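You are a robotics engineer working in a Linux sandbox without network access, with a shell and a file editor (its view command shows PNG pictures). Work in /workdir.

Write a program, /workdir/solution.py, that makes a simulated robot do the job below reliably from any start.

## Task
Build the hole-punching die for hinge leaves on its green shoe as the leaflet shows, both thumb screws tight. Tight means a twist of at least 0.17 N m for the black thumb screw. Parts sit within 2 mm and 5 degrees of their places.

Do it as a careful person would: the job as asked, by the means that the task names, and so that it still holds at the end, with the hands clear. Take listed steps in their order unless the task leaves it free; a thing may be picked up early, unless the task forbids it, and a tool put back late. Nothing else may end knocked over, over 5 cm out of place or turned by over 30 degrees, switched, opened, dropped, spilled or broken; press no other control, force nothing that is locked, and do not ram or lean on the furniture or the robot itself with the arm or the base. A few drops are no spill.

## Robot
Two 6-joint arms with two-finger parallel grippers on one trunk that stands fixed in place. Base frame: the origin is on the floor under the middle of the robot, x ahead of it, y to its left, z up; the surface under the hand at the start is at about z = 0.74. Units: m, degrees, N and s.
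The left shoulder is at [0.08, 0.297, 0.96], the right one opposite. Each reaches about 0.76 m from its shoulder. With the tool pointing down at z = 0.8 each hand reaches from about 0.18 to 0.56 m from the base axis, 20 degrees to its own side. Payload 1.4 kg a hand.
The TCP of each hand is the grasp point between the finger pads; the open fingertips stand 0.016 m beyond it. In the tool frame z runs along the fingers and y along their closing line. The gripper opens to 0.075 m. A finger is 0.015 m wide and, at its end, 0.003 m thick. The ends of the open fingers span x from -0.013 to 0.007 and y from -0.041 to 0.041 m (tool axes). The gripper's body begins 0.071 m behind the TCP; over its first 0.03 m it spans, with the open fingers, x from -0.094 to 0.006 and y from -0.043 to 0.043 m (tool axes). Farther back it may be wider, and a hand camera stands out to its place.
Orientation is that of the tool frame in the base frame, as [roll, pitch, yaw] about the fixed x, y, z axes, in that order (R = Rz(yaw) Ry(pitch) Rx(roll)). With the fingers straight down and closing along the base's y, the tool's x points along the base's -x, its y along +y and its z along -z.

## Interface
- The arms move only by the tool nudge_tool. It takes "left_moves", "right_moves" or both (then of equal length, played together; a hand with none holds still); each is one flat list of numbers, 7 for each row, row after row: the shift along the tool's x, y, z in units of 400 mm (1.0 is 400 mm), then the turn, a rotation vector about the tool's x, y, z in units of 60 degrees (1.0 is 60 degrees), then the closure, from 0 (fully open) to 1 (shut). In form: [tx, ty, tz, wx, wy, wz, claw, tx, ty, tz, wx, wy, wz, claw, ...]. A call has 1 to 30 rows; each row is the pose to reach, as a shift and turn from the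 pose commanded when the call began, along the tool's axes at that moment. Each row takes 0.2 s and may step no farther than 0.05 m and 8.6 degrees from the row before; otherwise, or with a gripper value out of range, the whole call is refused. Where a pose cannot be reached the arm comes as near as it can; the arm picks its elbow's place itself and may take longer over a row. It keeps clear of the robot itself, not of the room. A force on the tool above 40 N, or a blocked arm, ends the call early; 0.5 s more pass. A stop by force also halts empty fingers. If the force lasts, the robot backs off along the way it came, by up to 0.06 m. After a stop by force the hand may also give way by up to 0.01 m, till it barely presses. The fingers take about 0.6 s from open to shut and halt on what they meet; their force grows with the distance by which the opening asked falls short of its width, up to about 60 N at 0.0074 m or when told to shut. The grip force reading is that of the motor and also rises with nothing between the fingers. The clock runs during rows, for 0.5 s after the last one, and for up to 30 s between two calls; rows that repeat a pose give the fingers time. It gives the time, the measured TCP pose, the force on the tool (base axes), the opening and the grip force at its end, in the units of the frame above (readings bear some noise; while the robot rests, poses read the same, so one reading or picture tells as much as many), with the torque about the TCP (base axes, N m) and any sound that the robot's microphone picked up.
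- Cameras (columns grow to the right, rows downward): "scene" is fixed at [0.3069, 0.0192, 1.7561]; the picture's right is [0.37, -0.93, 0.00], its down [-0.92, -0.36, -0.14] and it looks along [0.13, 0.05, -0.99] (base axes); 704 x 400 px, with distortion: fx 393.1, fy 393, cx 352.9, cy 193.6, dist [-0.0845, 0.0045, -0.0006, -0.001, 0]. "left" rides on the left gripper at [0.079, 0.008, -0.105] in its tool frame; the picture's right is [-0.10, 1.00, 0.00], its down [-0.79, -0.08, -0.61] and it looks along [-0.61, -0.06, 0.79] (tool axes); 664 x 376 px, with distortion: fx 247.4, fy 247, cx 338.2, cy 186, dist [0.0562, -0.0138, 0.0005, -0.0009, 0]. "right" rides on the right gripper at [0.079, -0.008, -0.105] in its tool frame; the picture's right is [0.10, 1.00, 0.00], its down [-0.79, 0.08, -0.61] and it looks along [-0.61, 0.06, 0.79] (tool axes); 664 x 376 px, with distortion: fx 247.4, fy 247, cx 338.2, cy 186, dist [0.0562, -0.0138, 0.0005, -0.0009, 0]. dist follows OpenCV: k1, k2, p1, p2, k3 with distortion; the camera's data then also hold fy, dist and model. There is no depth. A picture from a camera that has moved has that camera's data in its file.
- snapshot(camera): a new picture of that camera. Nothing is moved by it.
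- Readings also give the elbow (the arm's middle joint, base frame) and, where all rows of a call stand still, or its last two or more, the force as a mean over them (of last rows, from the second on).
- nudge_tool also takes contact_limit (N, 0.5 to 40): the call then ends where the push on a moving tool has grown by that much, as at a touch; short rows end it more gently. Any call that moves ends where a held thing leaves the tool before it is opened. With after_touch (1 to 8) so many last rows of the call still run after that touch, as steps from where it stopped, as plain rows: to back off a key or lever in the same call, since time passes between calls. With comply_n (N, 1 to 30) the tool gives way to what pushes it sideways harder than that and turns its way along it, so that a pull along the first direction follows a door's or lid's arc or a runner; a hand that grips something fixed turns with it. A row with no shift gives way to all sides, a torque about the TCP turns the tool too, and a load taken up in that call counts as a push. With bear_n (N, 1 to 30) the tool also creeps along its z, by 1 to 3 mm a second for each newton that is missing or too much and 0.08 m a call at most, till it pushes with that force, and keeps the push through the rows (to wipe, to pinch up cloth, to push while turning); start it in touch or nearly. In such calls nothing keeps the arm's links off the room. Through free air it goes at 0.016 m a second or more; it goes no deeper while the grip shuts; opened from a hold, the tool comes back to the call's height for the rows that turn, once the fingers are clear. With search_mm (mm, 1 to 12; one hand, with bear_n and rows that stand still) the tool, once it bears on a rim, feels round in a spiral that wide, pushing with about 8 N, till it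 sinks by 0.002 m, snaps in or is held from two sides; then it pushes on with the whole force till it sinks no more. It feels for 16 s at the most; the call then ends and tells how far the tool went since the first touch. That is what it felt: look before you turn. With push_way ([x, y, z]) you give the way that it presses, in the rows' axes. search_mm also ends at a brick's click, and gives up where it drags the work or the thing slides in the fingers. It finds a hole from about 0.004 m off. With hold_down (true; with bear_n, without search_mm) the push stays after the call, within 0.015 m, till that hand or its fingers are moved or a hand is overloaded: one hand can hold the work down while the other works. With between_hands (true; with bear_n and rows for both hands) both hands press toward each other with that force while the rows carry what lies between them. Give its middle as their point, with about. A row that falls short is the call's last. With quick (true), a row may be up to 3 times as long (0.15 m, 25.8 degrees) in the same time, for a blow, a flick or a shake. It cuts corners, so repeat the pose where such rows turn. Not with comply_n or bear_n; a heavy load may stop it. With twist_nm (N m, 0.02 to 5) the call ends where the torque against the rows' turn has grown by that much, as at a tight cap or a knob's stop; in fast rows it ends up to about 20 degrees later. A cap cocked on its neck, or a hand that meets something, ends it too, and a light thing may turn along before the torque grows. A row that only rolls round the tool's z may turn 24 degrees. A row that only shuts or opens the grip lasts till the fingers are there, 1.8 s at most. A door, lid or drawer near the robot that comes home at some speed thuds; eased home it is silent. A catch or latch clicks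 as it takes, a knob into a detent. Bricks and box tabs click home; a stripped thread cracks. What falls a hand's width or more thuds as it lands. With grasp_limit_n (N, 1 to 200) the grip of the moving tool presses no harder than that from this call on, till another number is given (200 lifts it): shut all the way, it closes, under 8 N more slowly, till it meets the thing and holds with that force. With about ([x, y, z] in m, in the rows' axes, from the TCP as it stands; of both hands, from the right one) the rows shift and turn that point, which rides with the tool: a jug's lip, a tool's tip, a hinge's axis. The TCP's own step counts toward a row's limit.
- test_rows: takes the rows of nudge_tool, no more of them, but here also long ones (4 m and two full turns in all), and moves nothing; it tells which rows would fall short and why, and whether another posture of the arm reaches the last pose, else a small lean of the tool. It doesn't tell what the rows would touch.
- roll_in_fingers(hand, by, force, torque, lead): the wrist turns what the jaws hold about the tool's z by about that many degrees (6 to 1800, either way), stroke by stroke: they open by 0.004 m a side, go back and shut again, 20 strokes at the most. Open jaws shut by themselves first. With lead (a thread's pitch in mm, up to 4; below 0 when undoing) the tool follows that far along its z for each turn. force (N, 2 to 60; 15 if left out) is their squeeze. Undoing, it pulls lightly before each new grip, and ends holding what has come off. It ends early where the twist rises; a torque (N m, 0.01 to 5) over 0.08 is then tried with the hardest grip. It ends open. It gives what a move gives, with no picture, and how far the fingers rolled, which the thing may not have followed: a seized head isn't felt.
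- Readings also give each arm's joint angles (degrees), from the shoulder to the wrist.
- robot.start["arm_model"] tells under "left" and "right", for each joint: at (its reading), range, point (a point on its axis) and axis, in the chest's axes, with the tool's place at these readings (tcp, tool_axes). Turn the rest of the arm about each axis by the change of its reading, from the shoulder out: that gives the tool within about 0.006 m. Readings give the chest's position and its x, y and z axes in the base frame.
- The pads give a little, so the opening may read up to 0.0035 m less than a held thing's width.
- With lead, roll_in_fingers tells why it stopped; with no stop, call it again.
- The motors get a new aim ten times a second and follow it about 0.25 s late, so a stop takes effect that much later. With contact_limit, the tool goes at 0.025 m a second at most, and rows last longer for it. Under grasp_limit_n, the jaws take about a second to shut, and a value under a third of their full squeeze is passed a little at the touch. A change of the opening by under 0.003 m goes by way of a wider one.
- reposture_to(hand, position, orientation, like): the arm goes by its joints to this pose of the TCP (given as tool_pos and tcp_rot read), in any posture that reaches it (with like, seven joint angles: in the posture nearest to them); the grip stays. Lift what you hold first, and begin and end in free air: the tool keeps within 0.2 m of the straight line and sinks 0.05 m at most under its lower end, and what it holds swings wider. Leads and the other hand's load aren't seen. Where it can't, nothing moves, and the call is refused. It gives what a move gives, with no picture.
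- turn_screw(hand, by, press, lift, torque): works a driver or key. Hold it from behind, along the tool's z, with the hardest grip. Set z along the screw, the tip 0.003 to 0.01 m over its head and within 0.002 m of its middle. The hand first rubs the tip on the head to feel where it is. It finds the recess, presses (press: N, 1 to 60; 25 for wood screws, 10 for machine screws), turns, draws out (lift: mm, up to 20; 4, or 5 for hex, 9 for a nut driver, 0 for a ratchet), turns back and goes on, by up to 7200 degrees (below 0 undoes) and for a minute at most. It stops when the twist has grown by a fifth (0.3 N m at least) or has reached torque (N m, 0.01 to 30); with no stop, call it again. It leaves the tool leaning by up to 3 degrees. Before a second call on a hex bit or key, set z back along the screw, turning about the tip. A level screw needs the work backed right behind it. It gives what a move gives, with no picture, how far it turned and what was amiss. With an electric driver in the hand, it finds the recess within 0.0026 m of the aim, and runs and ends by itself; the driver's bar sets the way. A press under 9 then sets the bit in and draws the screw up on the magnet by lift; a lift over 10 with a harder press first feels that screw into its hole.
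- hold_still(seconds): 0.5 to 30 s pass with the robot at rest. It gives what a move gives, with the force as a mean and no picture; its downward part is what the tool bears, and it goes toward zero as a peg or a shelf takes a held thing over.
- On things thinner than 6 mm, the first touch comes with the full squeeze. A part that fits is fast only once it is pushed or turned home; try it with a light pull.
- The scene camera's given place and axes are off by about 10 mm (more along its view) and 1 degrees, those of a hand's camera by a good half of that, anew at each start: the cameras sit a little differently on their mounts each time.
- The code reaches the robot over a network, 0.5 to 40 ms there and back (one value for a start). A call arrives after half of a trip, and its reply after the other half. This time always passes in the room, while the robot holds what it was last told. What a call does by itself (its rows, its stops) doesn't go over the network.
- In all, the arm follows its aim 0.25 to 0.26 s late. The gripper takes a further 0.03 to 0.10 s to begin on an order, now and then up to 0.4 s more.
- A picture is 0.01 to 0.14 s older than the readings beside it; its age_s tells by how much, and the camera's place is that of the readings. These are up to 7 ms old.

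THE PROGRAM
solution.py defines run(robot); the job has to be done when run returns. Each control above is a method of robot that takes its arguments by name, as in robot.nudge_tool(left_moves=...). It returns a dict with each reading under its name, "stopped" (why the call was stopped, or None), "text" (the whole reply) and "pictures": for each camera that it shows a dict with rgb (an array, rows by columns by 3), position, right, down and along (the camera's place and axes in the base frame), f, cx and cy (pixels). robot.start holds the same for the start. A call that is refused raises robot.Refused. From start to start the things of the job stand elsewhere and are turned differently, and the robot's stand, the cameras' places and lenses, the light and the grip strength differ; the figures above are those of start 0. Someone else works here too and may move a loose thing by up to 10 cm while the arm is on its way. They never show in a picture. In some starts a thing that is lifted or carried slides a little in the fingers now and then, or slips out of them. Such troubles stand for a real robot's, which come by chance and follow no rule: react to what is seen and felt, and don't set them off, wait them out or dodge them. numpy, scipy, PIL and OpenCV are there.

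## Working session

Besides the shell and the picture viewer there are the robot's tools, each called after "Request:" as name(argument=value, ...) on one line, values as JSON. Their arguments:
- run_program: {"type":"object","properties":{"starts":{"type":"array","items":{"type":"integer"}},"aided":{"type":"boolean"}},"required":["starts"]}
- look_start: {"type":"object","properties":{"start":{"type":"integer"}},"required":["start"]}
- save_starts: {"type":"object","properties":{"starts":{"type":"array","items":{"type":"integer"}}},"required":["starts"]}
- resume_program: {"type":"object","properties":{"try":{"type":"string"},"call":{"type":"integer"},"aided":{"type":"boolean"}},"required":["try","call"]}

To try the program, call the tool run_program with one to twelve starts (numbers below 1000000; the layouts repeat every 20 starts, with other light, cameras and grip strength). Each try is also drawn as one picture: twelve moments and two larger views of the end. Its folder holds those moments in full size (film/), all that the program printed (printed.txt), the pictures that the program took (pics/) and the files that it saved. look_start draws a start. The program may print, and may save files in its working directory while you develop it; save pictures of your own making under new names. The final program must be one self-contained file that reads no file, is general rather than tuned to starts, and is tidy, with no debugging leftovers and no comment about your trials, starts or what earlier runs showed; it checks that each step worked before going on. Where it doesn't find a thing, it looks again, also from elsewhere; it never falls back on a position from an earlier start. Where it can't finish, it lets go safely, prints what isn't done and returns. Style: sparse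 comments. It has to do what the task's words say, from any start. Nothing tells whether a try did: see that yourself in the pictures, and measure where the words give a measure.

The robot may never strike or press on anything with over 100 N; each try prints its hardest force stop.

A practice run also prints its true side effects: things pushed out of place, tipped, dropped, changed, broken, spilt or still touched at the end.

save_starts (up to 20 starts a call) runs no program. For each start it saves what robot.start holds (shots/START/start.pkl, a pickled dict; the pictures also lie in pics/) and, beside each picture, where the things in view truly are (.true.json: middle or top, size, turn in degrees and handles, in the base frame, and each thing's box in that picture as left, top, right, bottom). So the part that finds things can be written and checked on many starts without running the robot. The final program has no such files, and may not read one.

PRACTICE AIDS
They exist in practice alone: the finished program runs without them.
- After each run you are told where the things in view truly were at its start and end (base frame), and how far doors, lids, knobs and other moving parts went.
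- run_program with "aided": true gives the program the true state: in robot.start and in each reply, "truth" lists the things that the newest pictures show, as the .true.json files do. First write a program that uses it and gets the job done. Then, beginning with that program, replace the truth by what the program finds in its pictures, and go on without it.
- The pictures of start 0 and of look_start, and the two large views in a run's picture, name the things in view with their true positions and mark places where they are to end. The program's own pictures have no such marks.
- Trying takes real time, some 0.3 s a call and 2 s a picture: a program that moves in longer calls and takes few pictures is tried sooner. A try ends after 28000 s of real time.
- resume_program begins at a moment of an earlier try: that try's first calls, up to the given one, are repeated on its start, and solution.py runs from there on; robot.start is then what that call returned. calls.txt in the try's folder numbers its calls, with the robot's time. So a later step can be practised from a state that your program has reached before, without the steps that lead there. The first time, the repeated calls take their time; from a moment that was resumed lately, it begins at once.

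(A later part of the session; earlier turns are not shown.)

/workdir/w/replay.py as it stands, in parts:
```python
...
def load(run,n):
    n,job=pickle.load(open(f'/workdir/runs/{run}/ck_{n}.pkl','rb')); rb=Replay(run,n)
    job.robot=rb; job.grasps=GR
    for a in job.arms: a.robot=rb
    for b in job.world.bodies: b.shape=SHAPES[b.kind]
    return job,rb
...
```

```bash
cd /workdir && cat src/d_find.py; ls; ls tries | tail -15
```

```text
# ---------------------------------------------------------------- finding things

# The two colour differences of each kind, and how far they stray.
COLOURS = {'shoe': (-33, 6, 12), 'rack': (8, 19, 12), 'tray': (8, 19, 12), 'leaflet': (-4, 0, 12), 'bush': (13, 50, 20),
           'spring': (62, 32, 25), 'top plate': (-30, -52, 20), 'die plate': (-7, -8, 8), 'punch plate': (-4, 0, 9),
           'screw': (-6, -7, 9), 'punch': (-4, 0, 15), 'dowel': (0, 6, 20), 'pillar': (0, 6, 20)}
SPOTS = {'shoe': corners((-25, 25), (-60, 60), (0,)), 'rack': corners((-40, 25), (-60, 50), (0,)),
         'tray': corners((-100, 0, 100), (-85, 85), (-12,)), 'leaflet': corners((5,), (-30, 0, 30), (9.4,))}
RACK_DEPTH = .015
TABLE_EDGE = .17
SURE, FAIR, LIKELY = .46, .36, .3


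def holes_for(shape):
    """Where the foot of a part stands in each hole of the rack that takes it."""
    return [np.array([x * MM, y * MM, -RACK_DEPTH]) for x, y, r in RACK_HOLES
            if 0 < r * MM - shape.shaft < 1.1 * MM and shape.height > .03]


def colour_match(kind, pixels):
    red, yellow, spread = COLOURS[kind]
    bright = pixels[..., 0] > 490 if kind == 'leaflet' else 1
    return bright * np.exp(-((pixels[..., 1] - red) ** 2 + (pixels[..., 2] - yellow) ** 2) / (2 * spread ** 2))


def colour_spots(kind):
    shape = SHAPES[kind]
    if kind in SPOTS:
        return SPOTS[kind] * MM
    if shape.round:
        return np.outer([.3, .55, .8], UP) * shape.height
    return corners((-.3, .3), (-.35, 0, .35), (1,)) * [shape.width, shape.length, shape.height]


class Search:
    """Looks for things in several views at once, leaving out what the known things explain.

    A round part that does not stand upright is believed only if the views are close.
    """

    def __init__(self, world, views, middle=(.5, 0), half=(.32, .6), close=False):
        self.world, self.views, self.close = world, views, close
        self.middle, self.half = np.array(middle[:2]), np.array(half)
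        self.leads = []
        self.refresh()

    def refresh(self):
        self.fields, self.masks = {}, {}
        placed = self.world.lying()
        self.relief = Relief([b for b in placed if not b.shape.round])
        for view in self.views:
            mask = view.inside(np.indices(view.size[::-1], np.int16)[::-1].transpose(1, 2, 0)).astype(np.uint8)
            known = [(s, *b.pose()[:2]) for b in placed if b.kind not in FIXTURES for s in b.shape.solids]
            for solid, p, R in view.fingers + known:
                C = (solid.points @ R.T + p - view.p) @ view.R
                if C[:, 2].min() > .01:
                    hull = cv2.convexHull(view.pixel(C).round().astype(np.int32))
                    cv2.fillConvexPoly(mask, hull, 0)
                    cv2.polylines(mask, [hull], True, 0, 3)
            for body in placed:
                if body.kind in FIXTURES:
                    lines = body.shape.lines
                    ends = (lines[:, None, :3] + lines[:, None, 3:] * [[-.5], [.5]]) @ body.R.T + body.p
                    ends = ends[((ends - view.p) @ view.R[:, 2] > .03).all(1)]
                    cv2.polylines(mask, list(view.project(ends).round().astype(np.int32)), False, 0, 2)
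            self.masks[view] = Field(mask[..., None].astype(np.float32), 1)

    def field(self, view, blur):
        if (view, blur) not in self.fields:
            mask = self.masks[view].values()
            edges = cv2.GaussianBlur(view.edge_field(.6).values() * mask, (0, 0), blur) * (blur ** 2 + 1) ** .5
            self.fields[view, blur] = Field(np.dstack([edges, mask]), 2.54)
        return self.fields[view, blur]

    def worth(self, view, P, size):
        """How much a view tells about things of this size at P."""
        C = (P - view.p) @ view.R
        distance = norm(C, axis=-1)
        near = (abs(view.pixel(C) - view.centre) < view.size / 2 + (250 * size / distance)[..., None]).all(-1)
        return np.minimum((.25 + size) / distance, 1.3) ** 2 * (near & (C[..., 2] > .03) & (distance < .56 + size))

    def colour(self, kind, P, R):
        spots = P[:, None] + colour_spots(kind) @ R.transpose(0, 2, 1)
        total, weight = np.zeros(len(P)), np.full(len(P), .1)
        for view in self.views:
            w = self.worth(view, P, SHAPES[kind].reach)
            k = np.flatnonzero(w)
            uv = view.project(spots[k])
            seen = self.masks[view].at(uv)[..., 0] * w[k, None]
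            total[k] += (seen * colour_match(kind, view.image.at(uv))).mean(1)
            weight[k] += seen.mean(1)
        return total / weight

    def edges(self, kind, P, R, blur):
        """How well the views bear out the outline at each of these poses."""
        shape = SHAPES[kind]
        total, weight = np.zeros(len(P)), np.full(len(P), min(.7, .15 * len(self.views)))
        floor = np.minimum(self.relief.height(P), P[:, 2] + RACK_DEPTH + 3 * MM) if shape.round else None
        for view in self.views:
            w = self.worth(view, P, shape.reach)
            k = np.flatnonzero(w)
            if not len(k):
                continue
            lines, shown, spin = shape.sketch(apply(R[k].transpose(0, 2, 1), view.p - P[k]))
            to_camera = (view.R.T @ R[k] @ yawed(spin / DEG)).transpose(0, 2, 1).astype(np.float32)
            C = lines[..., :3] @ to_camera + ((P[k] - view.p) @ view.R).astype(np.float32)[:, None]
            step = lines[..., 3:] @ to_camera
            if shape.round:
                shown = lines[..., 2] * R[k, 2, 2, None] > (floor[k] - P[k, 2] - 2 * MM)[:, None] - 9 * (R[k, 2, 2, None] < .95)
            tx, ty = (step[..., i] - C[..., i] / np.maximum(C[..., 2], .01) * step[..., 2] for i in (0, 1))
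            length = np.hypot(tx, ty) + 1e-9
            field = self.field(view, blur).at(view.pixel(C))
            seen = field[..., 2] * shown * (C[..., 2] > .02) * length
            scale = w[k] / ((length * shown).sum(1) + 1e-9)
            total[k] += scale * (seen * (field[..., 0] * (ty * ty - tx * tx) - field[..., 1] * 2 * tx * ty) / length ** 2).sum(1)
            weight[k] += scale * seen.sum(1)
        return total / weight

    def score(self, kind, P, R, blur):
        """Edges and colour together. A lying part does not count where its edges run on to both sides."""
        edges, shape = self.edges(kind, P, R, blur), SHAPES[kind]
        if shape.round and (abs(R[:, 2, 2]) < .5).any():
            ahead = R[..., 2] * [1, 1, 0] * shape.height * (abs(R[:, 2, 2, None]) < .5)
            beyond = np.minimum(self.edges(kind, P + ahead, R, blur), self.edges(kind, P - ahead, R, blur))
            edges -= np.maximum(beyond, 0) * ahead.any(1)
        return edges * (.4 + .6 * np.minimum(1.5 * self.colour(kind, P, R), 1))

    def grid(self, step):
        x, y = (np.arange(m - h, m + h, step) for m, h in zip(self.middle, self.half))
        x = x[x > TABLE_EDGE]
        P = np.stack(np.broadcast_arrays(x[:, None], y, 0), -1).reshape(-1, 3)
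        P[:, 2] = self.relief.height(P)
        return P

    def cluttered(self, step, count, heights):
        """The places on the table and the flat things over which most unexplained edges show."""
        P = self.grid(step)
        for leaflet in self.world.all('leaflet'):
            P = P[leaflet.shape.solids[0].distance((P - leaflet.p) @ leaflet.R) > 4 * MM]
        total, weight = np.zeros(len(P)), np.full(len(P), .2)
        for view in self.views:
            mask = self.masks[view].values()[..., 0]
            clutter = cv2.GaussianBlur(norm(view.edge_field(.6).values(), axis=2) * mask, (0, 0), 4)
            w = self.worth(view, P, .02)
            k = np.flatnonzero(w)
            found = Field(np.dstack([np.sqrt(clutter), mask]), 1).at(view.project(P[k, None] + np.outer(heights, UP)))
            total[k] += w[k] * found.prod(2).mean(1)
            weight[k] += w[k] * found[..., 1].mean(1)
        return P[np.argsort(-total / weight)[:count]]

    def climb(self, kind, P, R, shift, turn, blurs):
        """Improves poses by trial, shifting them and turning them about their middles. Returns them as finds, best first."""
        random, centre, count = self.world.random, SHAPES[kind].centre, 40
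        for i, blur in enumerate(blurs):
            noise = random.normal(size=(len(P), count, 6)) * .7 ** i * (random.random((len(P), count, 6)) < .6)
            noise[:, 0] = 0
            turns = Rotation.from_rotvec((noise[..., 3:] * turn * DEG).reshape(-1, 3)).as_matrix()
            Rs = R.repeat(count, 0) @ turns
            Ps = ((P + R @ centre)[:, None] + noise[..., :3] * shift * MM).reshape(-1, 3) - Rs @ centre
            scores = self.edges(kind, Ps, Rs, blur).reshape(-1, count)
            best = scores.argmax(1) + count * np.arange(len(P))
            P, R = Ps[best], Rs[best]
        return sorted(zip(self.score(kind, P, R, 1), [kind] * len(P), P, R), key=lambda found: -found[0])

    def best(self, kind, P, R, shift, turn, blurs, count, likeness=.2):
        """The few best poses, after improving those that stand out among the given ones."""
        if len(P):
            colour = self.colour(kind, P, R)
            P, R = P[colour > likeness], R[colour > likeness]
        if not len(P):
            return []
        scores = np.concatenate([self.score(kind, P[i:i + 1000], R[i:i + 1000], blurs[0]) for i in range(0, len(P), 1000)])
        middles, chosen = P + R @ SHAPES[kind].centre, []
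        while len(chosen) < count and scores.max() > .03:
            chosen.append(scores.argmax())
            scores[norm(middles - middles[chosen[-1]], axis=1) < .014] = 0
        return self.climb(kind, P[chosen], R[chosen], shift, turn, blurs) if chosen else []

    def fixture(self, kind, yaws):
        P, R = self.grid(10 * MM) * [1, 1, 0] + FIXTURES[kind] * UP, yawed(np.mean(yaws))
        P = P[self.relief.height(P[:, None] + colour_spots(kind) @ R.T).max(1) < TABLE + MM]
        P = P[self.colour(kind, P, np.tile(R, (len(P), 1, 1))) > (.3 if len(yaws) > 1 else 0)]
        P, R = P.repeat(len(yaws), 0), np.tile(yawed(yaws), (len(P), 1, 1))
        return self.best(kind, P, R, [5, 8, 0], [0, 0, 2], (4, 4, 4, 2, 2, 2, 1, 1), 8, .05)

    def resting(self, kind, places, turns):
        """Poses with each of the turns and the middle over each of the places."""
        return (places[:, None] + SHAPES[kind].resting(turns)).reshape(-1, 3), np.tile(turns, (len(places), 1, 1))

    def plate(self, kind, everywhere):
        places = self.grid(8 * MM)
        places[:, 2] = self.relief.height(places, .04)
        places = places[places[:, 2] < .8]
        if not everywhere:
            places = places[abs(places[:, 2] - FIXTURES['tray']) < 2 * MM]
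        places = places[self.colour(kind, *self.resting(kind, places, EYE[None])) > .1]
        turns = yawed(np.arange(0, 180, 7.5) if everywhere else np.arange(-15, 16, 5))
        free = everywhere * np.array([4, 7])
        return self.best(kind, *self.resting(kind, places, turns), [4, 4, 4 * everywhere], [*free, 3],
                         (4, 4, 4, 2, 2, 2, 2, 1, 1, 1), 8)

    def standing(self, kind, places):
        return self.best(kind, *self.resting(kind, places, EYE[None]), [1.5, 1.5, .5], [1, 1, 0], (2, 2, 1, 1, 1), 12)

    def in_rack(self, kind):
        P = np.array([rack.point(*hole) for rack in self.world.all('rack') for hole in holes_for(SHAPES[kind])])
        P = P[(abs(P[:, :2] - self.middle) < self.half).all(1)]
        return self.best(kind, P, np.tile(EYE, (len(P), 1, 1)), [.7, .7, 0], [2, 2, 0], (2, 1, 1), 9)

    def fallen(self, kind, places):
        headings = np.arange(0, 180 if SHAPES[kind].even else 360, 15)
        P, R = SHAPES[kind].laid(self.relief, places.repeat(len(headings), 0), np.tile(headings, len(places)))
        level = abs(R[:, 2, 2]) < .5
        return self.best(kind, P[level], R[level], [2.5, 2.5, 0], [7, 0, 0], (3, 3, 2, 2, 2, 1, 1, 1), 12)

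    def on_its_head(self, kind, places):
        return self.best(kind, *self.resting(kind, places, turned(1, [180])), [2.5, 2.5, 0], 0, (2, 2, 1, 1, 1), 6)

    def rethink(self, kind, p, R):
        """The best of the poses that are easily taken for one another: a plate rolled, a lying part slid or reversed."""
        shape, blurs = SHAPES[kind], (2, 2, 2, 1, 1, 1)
        if not shape.round:
            turns = R @ turned(1, np.arange(-28, 29, 7))
            return self.climb(kind, p + (R - turns) @ shape.centre, turns, 2, [1.5, 4, 1], blurs)[0][2:]
        if abs(R[2, 2]) > .7:
            return p, R
        middles = p + R @ shape.centre + np.outer(np.tile(np.arange(-12, 13, 3), 2) * MM, R[:, 2])
        poses = shape.laid(self.relief, middles, bearing(R[:, 2]) + np.repeat([0, 180], 9))
        return self.climb(kind, *poses, [1, 1, 0], [3, 0, 0], blurs[2:])[0][2:]

    def adopt(self, found, wanted, least, sure):
        """Takes the surest finds into the world while their kind is wanted. Less sure ones are noted as leads."""
        world, tried = self.world, []
        for score, kind, p, R in found:
            if score > least and world.has_room(SHAPES[kind], p + R @ SHAPES[kind].centre):
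                value, p, R = world.trial(kind, *self.rethink(kind, p, R), self.views)
                middle = p + R @ SHAPES[kind].centre
                value += .3 * max(score - .35, 0) * (abs(R[2, 2]) < .7) - .04 * world.doubted(kind, middle)
                tried.append((value, kind, middle, p, R))
        for value, kind, middle, p, R in sorted(tried, key=lambda find: -find[0]):
            if value > LIKELY and world.has_room(SHAPES[kind], middle):
                dev('tried', kind, middle, lean(R[:, 2]), value, value > sure and kind in wanted)  # DEV
                if value > sure and kind in wanted and (self.close or R[2, 2] > .7):
                    world.suppose(kind, p, R)
                    wanted.remove(kind)
                    self.refresh()
                else:
                    self.leads.append((value, kind, middle))

    def parts(self, wanted, sure):
        """Finds what it can of the wanted kinds, and strikes those from the list."""
        for everywhere in (False, True):
            for kind in [k for k in wanted if not SHAPES[k].round and (everywhere or k != 'top plate')]:
                self.adopt(self.plate(kind, everywhere)[:3], wanted, .35, sure)
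        self.adopt([f for k in sorted({'pillar', 'dowel'} & set(wanted)) for f in self.in_rack(k)], wanted, .05, min(sure, .41))
        for bar in (sure + .07, sure):
            kinds = sorted({k for k in wanted if SHAPES[k].round})
            places = self.cluttered(3 * MM, 9000, (.008, .018, .036))
            found = [f for k in kinds for f in self.standing(k, places)[:wanted.count(k) + 4]]
            if bar == sure:
                places = self.cluttered(5 * MM, 800, (.006,))
                found += [f for k in kinds for f in self.fallen(k, places)[:5]]
                found += [f for k in kinds if not SHAPES[k].even for f in self.on_its_head(k, places)[:2]]
            self.adopt(found, wanted, .12, bar)
lib
pics
resume.txt
runs
shots
solution.py
src
start0
states
wls: cannot access 'tries': No such file or directory
```

```bash
cd /workdir && ls runs | tail -15 && ls runs/037* | head -30; sed -n 318,330p src/f_job.py
```

```text
036_start177
036_start181
036_start182
037_start172
037_start173
037_start175
037_start176
037_start178
037_start179
037_start180
037_start183
037_start185
037_start186
037_start190
037_start197
runs/037_start172:
calls.txt
film
film.png
pics
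printed.txt
solution.py

runs/037_start173:
calls.txt
film
film.png
pics
printed.txt
solution.py

runs/037_start175:
calls.txt
film
film.png
pics
printed.txt
solution.py

runs/037_start176:
calls.txt
film
film.png
pics
printed.txt
        dev('views', search.views, None)  # DEV

    def seek(self, kind=None, least=FAIR):
        """Looks from nearby for the missing parts, or for one of a kind: where any was lost or glimpsed, then all over."""
        for _ in range(2 * len(PATCHES)):
            wanted = [k for k in self.missing() if kind in (k, None)]
            leads = [(value, k, at) for value, k, at in self.leads
                     if value > least and k in wanted and self.world.has_room(SHAPES[k], at)]
            if not wanted or not (self.traces or leads or self.patches):
                break
            if self.traces:
                self.examine(self.traces.pop(0), 4, .145, SURE)
            elif leads:
```

```bash
cd /workdir && cat src/b_see.py | sed -n 150,440p
```

```text
        weight += quarters.sum(1)
    return 1 / np.mean(weight / (total + 1e-6))


def root_of(covariance):
    values, vectors = np.linalg.eigh(covariance)
    return vectors * np.sqrt(values.clip(0))


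def rough_twists(outlines, S, random):
    """Searches the uncertain directions for the twists that lay the outlines on the pictures' edges."""
    root = root_of(S)
    shift = np.concatenate([o.shift @ root[6 * i:6 * i + 6] for i, o in enumerate(outlines)])
    uv, normal, weight = (np.concatenate([getattr(o, name) for o in outlines]) for name in ('uv', 'normal', 'weight'))
    source = np.concatenate([np.full(len(o.X), id(o.view)) for o in outlines])
    thin = max(1, len(uv) // 220)
    shift, uv, normal, weight, source = (x[::thin] for x in (shift, uv, normal, weight, source))
    flat = shift.reshape(-1, len(S))
    values, vectors = np.linalg.eigh(flat.T @ flat / len(uv))
    wide = values > .8 ** 2
    if not wide.any():
        return np.zeros(len(S))
    pixels, basis = np.sqrt(values[wide]), vectors[:, wide]
    modes = (flat @ basis).T.astype(np.float32)
    best = np.zeros((1, len(pixels)))
    widest = float(pixels.max())
    stages = [(np.inf, 3, int(np.clip(8 * widest ** 2, 100, 2500)))] if widest > 2.5 else []
    stages += [(6, 3, 400)] * (widest > 6) + [(3, 3, 300)] * (widest > 6) + [(2, 1.2, 250), (1, 1.2, 150)]
    for spread, blur, count in stages:
        steps = random.normal(size=(count, len(pixels))) * np.minimum(1.2, spread / pixels)
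        trials = np.vstack([best, best[random.integers(len(best), size=count)] + steps])
        at = uv + (trials.astype(np.float32) @ modes).reshape(len(trials), -1, 2)
        score = -.25 * (trials ** 2).sum(1)
        for view in dict.fromkeys(o.view for o in outlines):
            k = source == id(view)
            score += view.agreement(at[:, k], normal[k], blur) @ weight[k] * thin if k.any() else 0
        best = trials[np.argsort(-score)[:12 if spread > 3 else 4]]
    return root @ basis @ best[0]


# ---------------------------------------------------------------- estimate

class Body:
    """A thing with its pose: in the room, or in the tool frame of the arm that holds it."""

    def __init__(self, world, kind, p, R, covariance):
        self.world, self.kind, self.shape = world, kind, SHAPES[kind]
        self.p, self.R = np.array(p, float), R
        self.holder = None
        self.seat = None
        self.tight = False
        self.misses = 0
        self.slot = world.add_states(covariance)

    def pose(self):
        A = np.zeros((6, len(self.world.P)))
        if self.holder is None:
            A[:, self.slot] = np.eye(6)
            return self.p, self.R, A
        p, R, tool = self.holder.tool()
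        A[:, self.slot] = twice(R)
        return p + R @ self.p, R @ self.R, A + lever(R @ self.p) @ tool

    def point(self, x=0., y=0., z=0.):
        p, R, _ = self.pose()
        return p + R @ [x, y, z]

    def middle(self):
        return self.point(*self.shape.centre)

    def correct(self, change):
        self.p, self.R = self.p + change[self.slot][:3], rot(change[self.slot][3:]) @ self.R

    def reverse(self):
        """Takes the top of an even part for its foot."""
        step, A = self.R[:, 2] * self.shape.height, self.pose()[2]
        self.p, self.R = self.p + step, self.R @ turned(1, 180)
        self.world.redefine(self.slot, lever(step) @ A)

    def certainty(self, views):
        return certainty([view.outlines[self] for view in views if self in view.outlines])

    def loosen(self, shift, turn):
        """Adds uncertainty, in mm and degrees: in the room's axes, or in the tool's and about the pads."""
        A = lever(self.p - PADS) if self.holder else np.eye(6)
        self.world.P[self.slot, self.slot] += A @ spread_of(shift, turn) @ A.T

    def tie(self, base, point, shift, turn):
        """Takes in that the body sits square on a point of another, within so many mm and degrees."""
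        (p, R, A), (bp, bR, bA) = self.pose(), base.pose()
        error = np.r_[bp + bR @ point - p, swing(R[:, 2], bR[:, 2]) if self.shape.round else rotvec(bR @ R.T)]
        self.world.observe(A - lever(p - bp) @ bA, error, np.sqrt(np.diag(spread_of(shift, turn))))

    def rest_at(self, height, angle):
        """Takes in that the middle of a round body lies at this height, and that its axis leans by this angle."""
        p, R, A = self.pose()
        r, axis = R @ self.shape.centre, R[:, 2]
        error = np.r_[height - (p + r)[2], swing(axis, yawed(bearing(axis)) @ turned(1, angle)[:, 2])]
        fixed = EYE[:2] if angle % 180 == 0 else unit(cross(UP, axis))[None]
        self.world.observe(np.vstack([lever(r)[2] @ A, fixed @ A[3:]]), np.r_[error[0], fixed @ error[1:]],
                           [.3 * MM] + [.3 * DEG] * len(fixed))

    def touch(self, guide, height):
        """Takes in that the body's foot bears on another body at this height."""
        (p, _, A), (gp, _, gA) = self.pose(), guide.pose()
        self.world.observe((A - lever(p - gp) @ gA)[2:3], [height - p[2]], .8 * MM)

    def pierce(self, plate, y):
        """Takes in that the body's axis runs through a hole of a plate."""
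        (p, R, A), (bp, _, bA) = self.pose(), plate.pose()
        hole = plate.point(0, y, plate.shape.height / 2)
        r = R[:, 2] * ((hole - p) @ R[:, 2])
        self.world.observe((lever(r) @ A - lever(hole - bp) @ bA)[:2], (hole - p - r)[:2], .4 * MM)

    def centre_in_hand(self):
        """Takes in that the closing fingers have centred the body, and squared it unless it lay far askew."""
        self.loosen([.5, 3, .4], [8, 1, 8])
        axes = self.R.T[2:] if self.shape.round else self.R.T[1:]
        r = axes.T @ axes @ (PADS - self.p)
        A = np.zeros((len(axes) + 1, len(self.world.P)))
        A[0, self.slot], A[1:, self.slot] = lever(r)[1], np.c_[0 * axes, cross(axes, EYE[1])]
        wedged = max(norm(axes[:, 1]) - 4 * DEG, 0) * (not self.shape.round)
        sigma = [.15 * MM + .005 * wedged] + [.3 * DEG + .6 * wedged] * len(axes)
        self.world.observe(A, -np.r_[(self.p + r)[1], axes[:, 1]], sigma)

    def pass_to(self, holder):
        p, R, A = self.pose()
        if holder is not None:
            tp, tR, tool = holder.tool()
            p, R, A = tR.T @ (p - tp), tR.T @ R, twice(tR.T) @ (A - lever(p - tp) @ tool)
        self.p, self.R, self.holder = p, R, holder
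        self.world.redefine(self.slot, A)


def spread_of(shift, turn):
    return np.diag(np.r_[np.ones(3) * shift * MM, np.ones(3) * turn * DEG] ** 2)


class World:
    def __init__(self):
        self.P = np.zeros((0, 0))
        self.arms, self.bodies, self.doubts = [], [], []
        self.random = np.random.default_rng(0)

    def add_states(self, covariance):
        slot = slice(len(self.P), len(self.P) + len(covariance))
        self.P = np.pad(self.P, (0, len(covariance)))
        self.P[slot, slot] = covariance
        return slot

    def add(self, kind, p, R, shift, turn):
        self.bodies.append(Body(self, kind, p, R, spread_of(shift, turn)))
        return self.bodies[-1]

    def suppose(self, kind, p, R):
        """Adds a part as found by a search."""
        if not SHAPES[kind].round:
            return self.add(kind, p, R, 2, 1)
        return self.add(kind, p, R, *(([2, 2, .4], [.6, .6, 2]) if abs(R[2, 2]) < .7 else ([2, 2, 1], 2)))

    def doubt(self, body):
        """Forgets a body; it takes more to believe in one at this place again."""
        self.bodies.remove(body)
        self.doubts.append((body.kind, body.middle()))

    def doubted(self, kind, middle):
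        return sum(k == kind and norm(middle - other) < .012 for k, other in self.doubts)

    def all(self, kind):
        return [b for b in self.bodies if b.kind == kind]

    def lying(self, but=None):
        """The bodies that no hand holds."""
        return [b for b in self.bodies if not b.holder and b is not but]

    def redefine(self, slot, A):
        self.P[slot] = A @ self.P
        self.P[:, slot] = self.P @ A.T

    def correct(self, change):
        for thing in self.arms + self.bodies:
            thing.correct(change)

    def observe(self, A, error, sigma):
        """Takes in that A times the change of the state is error, give or take sigma."""
        PA = self.P @ A.T
        gain = PA @ np.linalg.inv(A @ PA + np.diag(np.ones(len(A)) * np.square(sigma)))
        self.correct(gain @ error)
        self.P -= gain @ PA.T
        self.P = (self.P + self.P.T) / 2

    def outlines(self, view, bodies):
        view.locate()
        poses = {b: b.pose() for b in self.bodies}
        found = []
        for body in bodies:
            p, R, _ = poses[body]
            if norm(p - view.p) < (.45 if body.shape.round else .7):
                found.append(Outline(view, body, poses[body], *body.shape.edges((view.p - p) @ R)))
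        found = [o for o in found if len(o.X) >= 8]
        if not found:
            return []
        X = np.vstack([o.X for o in found])
        owner = np.concatenate([np.full(len(o.X), id(o.body)) for o in found])
        seen = np.ones(len(X), bool)
        for body, (p, R, _) in poses.items():
            near = seen & (norm(cross(unit(X - view.p), p + R @ body.shape.centre - view.p), axis=1) < body.shape.reach + MM)
            own = owner == id(body)
            for chosen, margin in ((near & own, -.2 * MM), (near & ~own, .6 * MM * body.shape.round - .1 * MM)):
                for solid in body.shape.solids if chosen.any() else ():
                    seen[chosen] &= ~solid.hides((view.p - p) @ R, (X[chosen] - p) @ R, margin)
        for arm in self.arms:
            for solid, p, R in arm.solids(view.state if arm is view.arm else None, arm is not view.arm):
                seen &= ~solid.hides((view.p - p) @ R, (X - p) @ R, MM)
        for o in found:
            o.keep(seen[owner == id(o.body)])
        found = [o for o in found if len(o.X) >= 8]
        for o in found:
            o.prepare()
        return [o for o in found if o.weight.sum() > 4]

    def align(self, outlines):
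        """The twists that fit the outlines to their picture, with what the filter needs to take them in."""
        A = np.vstack([o.A for o in outlines])
        PA = self.P @ A.T
        S = A @ PA
        blocks = [slice(6 * i, 6 * i + 6) for i in range(len(outlines))]
        for o, k in zip(outlines, blocks):
            S[k, k] += spread_of(.6 * norm(o.origin - o.view.p), .03)
        own = np.array([np.sqrt(np.trace(o.shift.mean(0) @ S[k, k] @ o.shift.mean(0).T)) for o, k in zip(outlines, blocks)])
        twists = rough_twists(outlines, S, self.random) if own.max() > 1.5 else np.zeros(len(S))
        for radius in (4, 3, 2, 2) if own.max() > 1.5 else (3, 2, 2):
            H, b = np.zeros_like(S), np.zeros(len(S))
            for o, k in zip(outlines, blocks):
                Hk, bk = o.match(twists[k], radius)
                if radius > 2 or o.fit > .25:
                    H[k, k], b[k] = Hk, bk
            M = np.linalg.inv(np.eye(len(S)) + H @ S)
            twists = S @ M @ b
        for o, k in zip(outlines, blocks):
            o.twist = twists[k]
        return PA @ M @ b, PA @ M @ H @ PA.T

    def fit(self, views, bodies):
        """Corrects the estimate by some pictures, each of which keeps the outlines that it shows."""
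        for last in (False, False, True):
            outlines = [o for view in views for o in self.outlines(view, bodies)]
            if not outlines:
                return
            change, learnt = self.align(outlines)
            self.correct(change)
            if last or max(abs(o.shift @ o.twist).max() for o in outlines) < 6:
                break
        self.P -= (learnt + learnt.T) / 2
        for o in outlines:
            o.view.locate()
            o.view.outlines[o.body] = o

    def trial(self, kind, p, R, views):
        """How well some views bear out a part near this pose, and the pose that fits them. Nothing is taken in."""
        P, body = self.P, self.suppose(kind, p, R)
        outlines = [o for view in views for o in self.outlines(view, [body])]
        if outlines:
            body.correct(self.align(outlines)[0])
        self.P = P
        self.bodies.remove(body)
        return certainty(outlines), body.p, body.R

    def follow_slide(self, body, views):
        """Seeks the ends of a held pin farther out of the fingers, as a slide along its axis leaves its flanks in place."""
        P, start, best = self.P, body.p, (max(body.certainty(views) + .15, .47), None)
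        self.P = P.copy()
        body.loosen([1, .1, 1], [.2, 1, .2])
        for slide in np.arange(4, 23, 2) * MM:
            body.p = start - slide * body.R[:, 2]
            outlines = [o for view in views for o in self.outlines(view, [body])]
            if outlines:
                self.align(outlines)
                best = max(best, (certainty(outlines), body.p), key=lambda find: find[0])
        dev('print', '   slide?', body.certainty(views), best[0], best[1] is not None and norm(best[1] - start) / MM)  # DEV
        if best[1] is None:
            self.P, body.p = P, start
        else:
            body.p = best[1]
            self.fit(views, [body])

    def has_room(self, shape, middle, but=None):
        """Whether a part with its middle here keeps out of the other parts."""
        room = max(shape.shaft - 2 * MM, 3 * MM) if shape.round else 3 * MM
        return all(solid.distance((middle - b.pose()[0]) @ b.pose()[1]) > room
                   for b in self.bodies if b.kind not in FIXTURES and b is not but for solid in b.shape.solids)
```

```bash
cd /workdir && cat runs/037_start173/printed.txt; tail -75 runs/037_start173/calls.txt | cut -c1-260
```

```text
Setback with the top plate at 0 mm: the top plate is not where it should be.
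Setback with the top plate at 0 mm: the arm fell short.
Setback with the top plate at 0 mm: the arm fell short.
Setback with the top plate at 0 mm: the arm fell short.
Setback with the top plate at 0 mm: the arm fell short.
Setback with the top plate at 0 mm: the arm fell short.
Setback with the top plate at 0 mm: the arm fell short.
Setback with the top plate at 0 mm: the arm fell short.
Setback with the top plate at 0 mm: the arm fell short.
Setback with the top plate at 0 mm: the arm fell short.
Stopped: the arm fell short. Not done: the top plate at 0 mm, the screw at 46 mm, the screw at -46 mm, centring the plates.
480 761.3 s snapshot
481 761.4 s test_rows
482 766.2 s nudge_tool
483 772.8 s nudge_tool
484 773.5 s nudge_tool
485 773.6 s snapshot
486 773.6 s test_rows
487 780.3 s nudge_tool
488 781.6 s nudge_tool
489 781.7 s snapshot
490 783.4 s test_rows
491 788.4 s nudge_tool
492 794.2 s nudge_tool
493 794.3 s snapshot
494 797.1 s nudge_tool
495 799.0 s nudge_tool
496 799.7 s reposture_to
497 799.8 s test_rows
498 802.6 s nudge_tool
499 802.6 s snapshot
500 805.4 s nudge_tool
501 806.0 s test_rows
502 807.5 s nudge_tool
503 808.2 s reposture_to
504 813.8 s nudge_tool
505 818.8 s nudge_tool
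506 818.8 s snapshot
507 820.1 s nudge_tool
508 820.6 s test_rows
509 821.8 s nudge_tool
510 822.6 s reposture_to
511 827.4 s nudge_tool
512 833.1 s nudge_tool
513 833.2 s snapshot
514 836.0 s nudge_tool
515 837.9 s nudge_tool
516 838.6 s reposture_to
517 838.6 s test_rows
518 841.5 s nudge_tool
519 841.5 s snapshot
520 844.3 s nudge_tool
521 846.2 s nudge_tool
522 847.0 s reposture_to
523 847.0 s test_rows
524 847.0 s test_rows
525 852.5 s nudge_tool
526 857.4 s nudge_tool
527 857.4 s snapshot
528 860.0 s nudge_tool
529 861.9 s nudge_tool
530 862.6 s reposture_to
531 862.7 s test_rows
532 862.7 s test_rows
533 862.8 s test_rows
534 867.4 s nudge_tool
535 873.2 s nudge_tool
536 873.2 s snapshot
537 876.0 s nudge_tool
538 877.8 s nudge_tool
539 878.6 s reposture_to
540 878.6 s test_rows
541 881.4 s nudge_tool
542 881.4 s snapshot
543 884.3 s nudge_tool
544 884.7 s test_rows
545 886.1 s nudge_tool
546 886.9 s reposture_to
547 892.5 s nudge_tool
548 897.2 s nudge_tool
549 897.3 s snapshot
550 900.3 s nudge_tool
551 902.4 s nudge_tool
552 903.8 s nudge_tool
553 904.6 s reposture_to
554 909.1 s nudge_tool
```

```bash
cd /workdir && cat runs/037_start176/printed.txt; tail -45 runs/037_start176/calls.txt | cut -c1-360
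```

```text
Setback with the punch at -26 mm: the arm fell short.
Setback with the punch at -26 mm: it found no way there; nothing moved.
Setback with the punch at -26 mm: it found no way there; nothing moved.
Setback with the punch at -26 mm: it found no way there; nothing moved.
Setback with the punch at -26 mm: it found no way there; nothing moved.
Setback with the punch at -26 mm: it found no way there; nothing moved.
Setback with the punch at -26 mm: it found no way there; nothing moved.
Setback with the punch at -26 mm: it found no way there; nothing moved.
Setback with the punch at -26 mm: it found no way there; nothing moved.
Setback with the punch at -26 mm: it found no way there; nothing moved.
Stopped: it found no way there; nothing moved. Not done: the punch at -26 mm, the top plate at 0 mm, the screw at 46 mm, the screw at -46 mm, centring the plates.
373 579.5 s snapshot
374 579.6 s snapshot
375 582.6 s nudge_tool
376 584.2 s nudge_tool
377 586.1 s nudge_tool
378 587.6 s nudge_tool
379 588.8 s nudge_tool
380 588.8 s snapshot
381 588.9 s snapshot
382 590.1 s nudge_tool
383 591.6 s nudge_tool
384 591.7 s snapshot
385 591.7 s snapshot
386 592.5 s test_rows
387 599.0 s nudge_tool
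388 602.9 s nudge_tool
389 603.0 s snapshot
390 606.1 s nudge_tool
391 606.2 s snapshot
392 607.5 s nudge_tool
393 609.7 s nudge_tool
394 609.7 s snapshot
395 609.9 s test_rows
396 614.8 s nudge_tool
397 614.9 s test_rows
398 620.4 s nudge_tool
399 620.5 s snapshot
400 620.5 s snapshot
401 623.5 s nudge_tool
402 625.1 s nudge_tool
403 627.0 s nudge_tool
404 628.5 s nudge_tool
405 629.7 s nudge_tool
406 629.7 s snapshot
407 629.8 s snapshot
408 630.8 s nudge_tool
409 632.3 s nudge_tool
410 632.4 s snapshot
411 632.4 s snapshot
412 632.9 s test_rows
413 636.5 s nudge_tool
414 645.3 s nudge_tool
415 646.0 s reposture_to
416 652.6 s nudge_tool
417 654.2 s nudge_tool
```

```bash
cd /workdir && cat runs/037_start190/printed.txt; ls runs/037_start190/pics | wc -l;  ls runs/037_start190/pics | tail -5; head -c 1500 "runs/037_start190/pics/$(ls runs/037_start190/pics | grep json | tail -1)"; cat w/replay.py; cat w/inject.py
```

```text
Setback with the top plate at 0 mm: the top plate does not go in.
Setback with the top plate at 0 mm: stopped in row 7 (right hand): the held thing left the tool; the commanded pose is now the measured one.
Setback with the top plate at 0 mm: the top plate is not where it should be.
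Setback with the top plate at 0 mm: it is not to be seen.
Setback with the top plate at 0 mm: it is not to be seen.
Setback with the top plate at 0 mm: it is not to be seen.
Stopped: it is not to be seen. Not done: the top plate at 0 mm, the screw at 46 mm, the screw at -46 mm, centring the plates.
634
991_right.png
995_left.json
995_left.png
998_right.json
998_right.png
{"position": [0.4885, -0.285, 0.9335], "right": [-0.3308, 0.9432, -0.0323], "down": [0.4607, 0.1913, 0.8667], "along": [0.8236, 0.2719, -0.4978], "f": 247.4, "cx": 338.2, "cy": 186.0, "fy": 247.0, "dist": [0.0562, -0.0138, 0.0005, -0.0009, 0], "model": "radial", "age_s": 0.034}import sys; sys.path.insert(0,'/workdir/lib')
from dbg import *
import dbg
class Done(BaseException): pass
class Replay:
    class Refused(Exception): pass
    def __init__(s,run,n):
        s.run=run; s.calls=[x for x in pickle.load(open(f'/workdir/runs/{run}/log.pkl','rb')) if x[0] not in('note','start')]; s.n=n; s.t=0; s.until=1e9
    def __getattr__(s,name):
        if name.startswith('__'): raise AttributeError(name)
        def f(**k):
            if s.n>=len(s.calls): raise Done('end')
            n,kk,r=s.calls[s.n]
            if n!=name:
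                if name=='test_rows': raise s.Refused()
                raise Done(f'diverged at {s.n} {n} {name}')
            s.n+=1; r=dict(r); s.t=r.get('t',s.t)
            if s.t>s.until: raise Done('until')
            if n=='snapshot':
                c=kk['camera']; r['pictures']={c:dict(r['lens'],rgb=picture(s.run,r['shot']))}
            return r
        return f
GR={kind:(Grasps.of_round if SHAPES[kind].round else Grasps.of_plate)(SHAPES[kind]) for kind,*_ in STEPS}
def load(run,n):
    n,job=pickle.load(open(f'/workdir/runs/{run}/ck_{n}.pkl','rb')); rb=Replay(run,n)
    job.robot=rb; job.grasps=GR
    for a in job.arms: a.robot=rb
    for b in job.world.bodies: b.shape=SHAPES[b.kind]
    return job,rb
def cks(run): return sorted(int(f.split('ck_')[1][:-4]) for f in glob.glob(f'/workdir/runs/{run}/ck_*.pkl'))
# replays the top plate of a logged run, with the arm falling short as the fingers open
import sys; sys.path.insert(0,'/workdir/lib'); sys.path.insert(0,'/workdir/w')
from replay import *
import io,contextlib
grip=M.Arm.grip
def faulty(arm,opening,*a):
    grip(arm,opening,*a)
    if opening>0:
        arm.adrift=True; print('   fault injected',file=sys.__stdout__); raise M.Trouble('the arm fell short')
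def anchor(arm): arm.adrift=False; print('   anchored',file=sys.__stdout__)
M.Arm.grip=faulty; M.Arm.anchor=anchor
for run in sys.argv[1:]:
    n=int([l for l in open(f'/workdir/runs/{run}/out.txt') if l.startswith('[checkpoint punch at -26')][0].split('call ')[1].split()[0])
    job,rb=load(run,n); before=job.undone()[0]
    with contextlib.redirect_stdout(io.StringIO()):
        try:
            for _ in range(4):
                job.advance()
                if job.undone()[0]!=before: break
        except (Done,M.Trouble) as d: print('   ended:',d,file=sys.__stdout__)
    print(run,before,'->',job.undone()[0])
```

```bash
cd /workdir && cat > w/texts.py <<'EOF'
import pickle,glob,re,collections
seen=collections.Counter(); ex={}
for f in glob.glob('/workdir/runs/*/log.pkl'):
    try: L=pickle.load(open(f,'rb'))
    except Exception as e: continue
    for x in L:
        if x[0] in('note','start'): continue
        n,k,r=x
        if not isinstance(r,dict): 
            key=(n,'REF',re.sub(r'[-\d.]+','#',str(r))[:200]); seen[key]+=1; ex[key]=(f,str(r)); continue
        t=r.get('text','')
        if n=='test_rows':
            key=(n,re.sub(r'[-\d.]+','#',t)[:330]); seen[key]+=1; ex[key]=(f,t)
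        elif 'out of reach' in t:
            l=[l for l in t.split('\n') if 'out of reach' in l][0]
            key=(n,re.sub(r'[-\d.]+','#',l)[:330]); seen[key]+=1; ex[key]=(f,l)
for k,c in seen.most_common(40): print(c,k[0],ex[k][0].split('/')[-2],ex[k][1][:600].replace('\n',' | '))
EOF
timeout 120 python w/texts.py; ls runs/037_start173/pics | grep png | sort -n | tail -20 | tr '\n' ' '; ls runs/037_start176/pics | grep png| sort -n | tail -6| tr '\n' ' '; cat lib/dbg.py | head -60
```

```text
4997 test_rows 029_start53 every row is in reach
402 test_rows 029_start53 left hand would fall short: row 1 (row 1: the arm would meet the other arm; short by 0.029 m and 5.0 degrees; no clear posture reaches the last pose from here; it does with the tool turned by [-11.0, 10.0, -1.0] degrees about the base axes)
284 test_rows 029_start53 right hand would fall short: row 1 (row 1: the arm would meet the other arm; short by 0.2 m and 1.0 degrees; no clear posture reaches the last pose from here; it does with the tool turned by [-22.0, -21.0, 0.0] degrees about the base axes)
86 test_rows 033_start126 right hand would fall short: row 1 (row 1: the arm would meet the other arm; short by 0.196 m and 7.0 degrees; no clear posture reaches the last pose from here)
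64 test_rows 016_start17 left hand would fall short: row 1 (row 1: the arm would meet the other arm; short by 0.104 m and 4.0 degrees; no clear posture reaches the last pose from here)
42 test_rows 016_start17 left hand would fall short: row 1 (row 1: the arm would meet the robot's body; short by 0.04 m and 10.0 degrees; no clear posture reaches the last pose from here; it does with the tool turned by [-3.0, 14.0, -4.0] degrees about the base axes)
37 test_rows 033_start126 right hand would fall short: row 1 (row 1: joint 6 at its end (1 is at the shoulder); short by 0.23 m and 138.0 degrees; another posture of the arm reaches the last pose)
21 nudge_tool 029_start53 right hand out of reach, approached as far as the arm can: row 1 (row 1: the arm would meet the other arm; short by 0.029 m and 2.0 degrees)
17 test_rows 029_start44 right hand would fall short: row 1 (row 1: the arm would meet the robot's body; short by 0.007 m and 1.0 degrees; no clear posture reaches the last pose from here; it does with the tool turned by [9.0, 11.0, 5.0] degrees about the base axes)
17 nudge_tool 032_start113 right hand out of reach, approached as far as the arm can: row 12 (row 12: the arm would meet the robot's body; short by 0.003 m and 1.0 degrees)
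16 test_rows 016_start17 left hand would fall short: row 1 (row 1: the arm would meet the robot's body; short by 0.122 m and 12.0 degrees; no clear posture reaches the last pose from here)
15 test_rows 029_start44 left hand would fall short: row 1 (row 1: joint 6 at its end (1 is at the shoulder); short by 0.065 m and 151.0 degrees; another posture of the arm reaches the last pose)
15 test_rows 031_start96 right hand would fall short: row 1, 2, 3 (row 1: the arm would meet the other arm; short by 0.184 m and 47.0 degrees; no clear posture reaches the last pose from here)
13 test_rows 032_start104 left hand would fall short: row 1 (row 1: the arm would meet the robot's body; short by 0.032 m and 59.0 degrees; another posture of the arm reaches the last pose)
11 test_rows 033_start126 right hand would fall short: row 1 (row 1: the arm would meet the other arm; short by 0.105 m and 21.0 degrees; another posture of the arm reaches the last pose)
11 test_rows 029_start53 left hand would fall short: row 1 (row 1: the arm would meet the other arm; short by 0.095 m and 25.0 degrees; another posture of the arm reaches the last pose)
9 test_rows 015_start5 left hand would fall short: row 7, 8, 9 (row 7: the arm would meet the robot's body; short by 0.022 m and 0.0 degrees; no clear posture reaches the last pose from here)
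8 test_rows 031_start82 right hand would fall short: row 1, 2, 3 (row 1: the arm would meet the other arm; short by 0.032 m and 5.0 degrees; no clear posture reaches the last pose from here; it does with the tool turned by [14.0, 5.0, 3.0] degrees about the base axes)
7 nudge_tool 029_start44 left hand out of reach, approached as far as the arm can: row 10 (row 10: the arm would meet the other arm; short by 0.003 m and 1.0 degrees)
7 test_rows 031_start96 right hand would fall short: row 1 (row 1: joint 6 at its end (1 is at the shoulder); short by 0.233 m and 146.0 degrees; no clear posture reaches the last pose from here; it does with the tool turned by [1.0, -15.0, 0.0] degrees about the base axes)
6 test_rows 033_start138 left hand would fall short: row 1, 2, 3 (row 1: the arm would meet the other arm; short by 0.089 m and 2.0 degrees; no clear posture reaches the last pose from here; it does with the tool turned by [-6.0, -29.0, 1.0] degrees about the base axes)
5 test_rows 029_start53 right hand would fall short: row 1 (row 1: the arm would meet the robot's body; short by 0.005 m and 0.0 degrees; another posture of the arm reaches the last pose)
5 test_rows 029_start51 right hand would fall short: row 1, 2 (row 1: the arm would meet the other arm; short by 0.005 m and 9.0 degrees; another posture of the arm reaches the last pose)
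4 test_rows 029_start44 right hand would fall short: row 1 (row 1: the arm would meet the robot's body; short by 0.354 m and 55.0 degrees; no clear posture reaches the last pose from here)
3 test_rows 031_start96 right hand would fall short: row 1 (row 1: joint 6 at its end (1 is at the shoulder); short by 0.238 m and 145.0 degrees; no clear posture reaches the last pose from here)
3 test_rows 015_start5 left hand would fall short: row 6, 7, 8, 9 (row 6: the arm would meet the robot's body; short by 0.004 m and 0.0 degrees; no clear posture reaches the last pose from here)
3 test_rows 015_start5 left hand would fall short: row 8, 9 (row 8: the arm would meet the robot's body; short by 0.022 m and 0.0 degrees; no clear posture reaches the last pose from here)
3 test_rows 015_start5 left hand would fall short: row 3, 4, 5, 6, 7, 8, 9 (row 3: the arm would meet the robot's body; short by 0.01 m and 0.0 degrees; no clear posture reaches the last pose from here; it does with the tool turned by [0.0, 30.0, 0.0] degrees about the base axes)
2 nudge_tool 029_start58 left hand out of reach, approached as far as the arm can: row 11 (row 11: the arm would meet the robot's body; short by 0.004 m and 1.0 degrees)
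2 test_rows 031_start80 left hand would fall short: row 1 (row 1: joint 6 at its end (1 is at the shoulder); short by 0.577 m and 151.0 degrees; no clear posture reaches the last pose from here; it does with the tool turned by [-11.0, -9.0, 5.0] degrees about the base axes)
1 test_rows 032_start119 left hand would fall short: row 1 (row 1: joint 4, 6 at its end (1 is at the shoulder); short by 0.608 m and 47.0 degrees; another posture of the arm reaches the last pose)
1 test_rows 030_start73 left hand would fall short: row 1, 2, 3 (row 1: the arm would meet the other arm; short by 0.035 m and 2.0 degrees; no clear posture reaches the last pose from here)
1 test_rows 015_start5 left hand would fall short: row 8, 9 (row 8: the arm would meet the robot's body; short by 0.016 m and 0.0 degrees; no clear posture reaches the last pose from here; it does with the tool turned by [0.0, 15.0, 0.0] degrees about the base axes)
1 test_rows 015_start5 left hand would fall short: row 1, 2 (row 1: joint 4 at its end (1 is at the shoulder); short by 0.033 m and 5.0 degrees; another posture of the arm reaches the last pose)
1 test_rows 015_start5 left hand would fall short: row 3, 4, 5, 6, 7, 8, 9 (row 3: the arm would meet the robot's body; short by 0.009 m and 0.0 degrees; no clear posture reaches the last pose from here)
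1 nudge_tool 015_start5 left hand out of reach, approached as far as the arm can: row 4 (row 4: joint 6 at its end (1 is at the shoulder); short by 0.008 m and 2.0 degrees)
1 nudge_tool 033_start123 left hand out of reach, approached as far as the arm can: row 1 (row 1: the arm is stretched; short by 0.007 m and 1.0 degrees)
1 test_rows 031_start95 right hand would fall short: row 1, 2, 3 (row 1: joint 4 at its end (1 is at the shoulder); short by 0.074 m and 120.0 degrees; no clear posture reaches the last pose from here; it does with the tool turned by [13.0, 4.0, 5.0] degrees about the base axes)
503_left.png 504_right.png 511_left.png 512_right.png 515_left.png 516_right.png 521_right.png 524_right.png 528_left.png 534_right.png 538_right.png 542_left.png 548_left.png 556_right.png 563_left.png 569_left.png 578_right.png 587_left.png 593_left.png 600_right.png 444_right.png 445_left.png 451_right.png 452_left.png 456_right.png 457_left.png import os; os.environ['OMP_NUM_THREADS']='1'; os.environ['OPENBLAS_NUM_THREADS']='1'
import pickle,time,numpy as np,cv2,build
cv2.setNumThreads(1)
M=build.load()
from main import *
np.set_printoptions(precision=3,suppress=True,linewidth=170)
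NAMES={'guide pillar':'pillar','dowel':'dowel','red die spring':'spring','black die plate':'die plate','gold die bush':'bush','hole punch':'punch','silver punch plate':'punch plate','blue top plate':'top plate','black thumb screw':'screw'}
def grid(ims,n,name='/workdir/w/a.png',s=1):
    ims=[np.ascontiguousarray(i) for i in ims]
    ims=[np.dstack([i]*3) if i.ndim==2 else i for i in ims]
    h=max(i.shape[0] for i in ims); w=max(i.shape[1] for i in ims)
    ims=[np.pad(i,((0,h-i.shape[0]),(0,w-i.shape[1]),(0,0))) for i in ims]
    while len(ims)%n: ims.append(np.zeros_like(ims[0]))
    g=np.vstack([np.hstack(ims[i:i+n]) for i in range(0,len(ims),n)])
    if s!=1: g=cv2.resize(g,None,fx=s,fy=s,interpolation=cv2.INTER_CUBIC if s>1 else cv2.INTER_AREA)
    cv2.imwrite(name,g[...,::-1])
def overlay(v,s=2,at=None,half=(80,60),dots=True,gain=1):
    im=cv2.resize(np.clip(v.rgb*float(gain),0,255).astype(np.uint8),None,fx=s,fy=s,interpolation=cv2.INTER_CUBIC)
    for o in v.outlines.values() if dots else []:
        v0=(v.p,v.R); 
        for u in (o.uv+o.shift@o.twist+.5)*s-.5: cv2.circle(im,(int(u[0]*16),int(u[1]*16)),10,(255,0,255) if o.fit>.2 else (255,255,0),-1,cv2.LINE_AA,4)
    if at is not None:
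        u=(v.project(at) if len(at)==3 else np.array(at)); u=np.clip(u,half,v.size-half).astype(int)
        im=im[(u[1]-half[1])*s:(u[1]+half[1])*s,(u[0]-half[0])*s:(u[0]+half[0])*s]
    return im
class Log:
    def __init__(s,robot):
        s.r=robot; s.log=[('start',{},robot.start)]; s.start=robot.start; s.Refused=robot.Refused; s.truth=robot.start.get('truth')
    def __getattr__(s,n):
        if n.startswith('__'): raise AttributeError(n)
        def f(**k):
            r=getattr(s.r,n)(**k); s.log.append((n,k,r)); s.truth=r.get('truth') or s.truth; return r
        return f
    def note(s,**k): s.log.append(('note',k,{}))
    def save(s): pickle.dump(s.log,open('log.pkl','wb'))
def seed(world,truth):
    pil=min([t['centre'] for t in truth if t['name']=='guide pillar'],key=lambda c:c[1]); sh=np.array([pil[0]-.03,pil[1]-.295,.762])
    shoe=world.add('shoe',sh,EYE,.01,.01)
    world.add('rack',sh+[-.02,.28,0],EYE,3,.3); world.add('tray',sh+[-.055,-.26,-.004],EYE,4,.3)
    for t in truth:
        k=NAMES.get(t['name'])
        if not k or t['tilt']>3: continue
        R=yawed(t['yaw']+90) if 'plate' in k else EYE
        world.add(k,np.array(t['centre'])-UP*SHAPES[k].height/2,R,.5,[.2,.2,.6] if t['tilt']==0 else 2)
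    return shoe
import hashlib,traceback
Log.__getstate__=lambda s:{}
def key(r): return hashlib.md5(repr((round(r['t'],1),r['left_joint angles'],r['right_joint angles'])).encode()).hexdigest()[:10]
def checkpoint(robot,obj,label=''):
    r=robot.hold_still(seconds=.5); n=sum(x[0] not in('note','start') for x in robot.log)+getattr(robot,'base',0)
    pickle.dump((n,obj),open(f'ck_{n}.pkl','wb')); print(f'[checkpoint {label}: call {n} t={r["t"]} cpu={time.process_time():.0f}]')
def restore(robot):
    robot.base=0
    if robot.start['t']==0: return None
    f='/workdir/runs/%s/ck_%s.pkl'%tuple(open('/workdir/resume.txt').read().split())
    robot.base,obj=pickle.load(open(f,'rb')); w=obj if isinstance(obj,World) else obj.world
    for a in w.arms: a.robot=robot; q=a.state.q; a.read(robot.start); print('resume diff',a.state.q-q)
    if hasattr(obj,'robot'): obj.robot=robot
    for b in w.bodies: b.shape=SHAPES[b.kind]
    return obj
```

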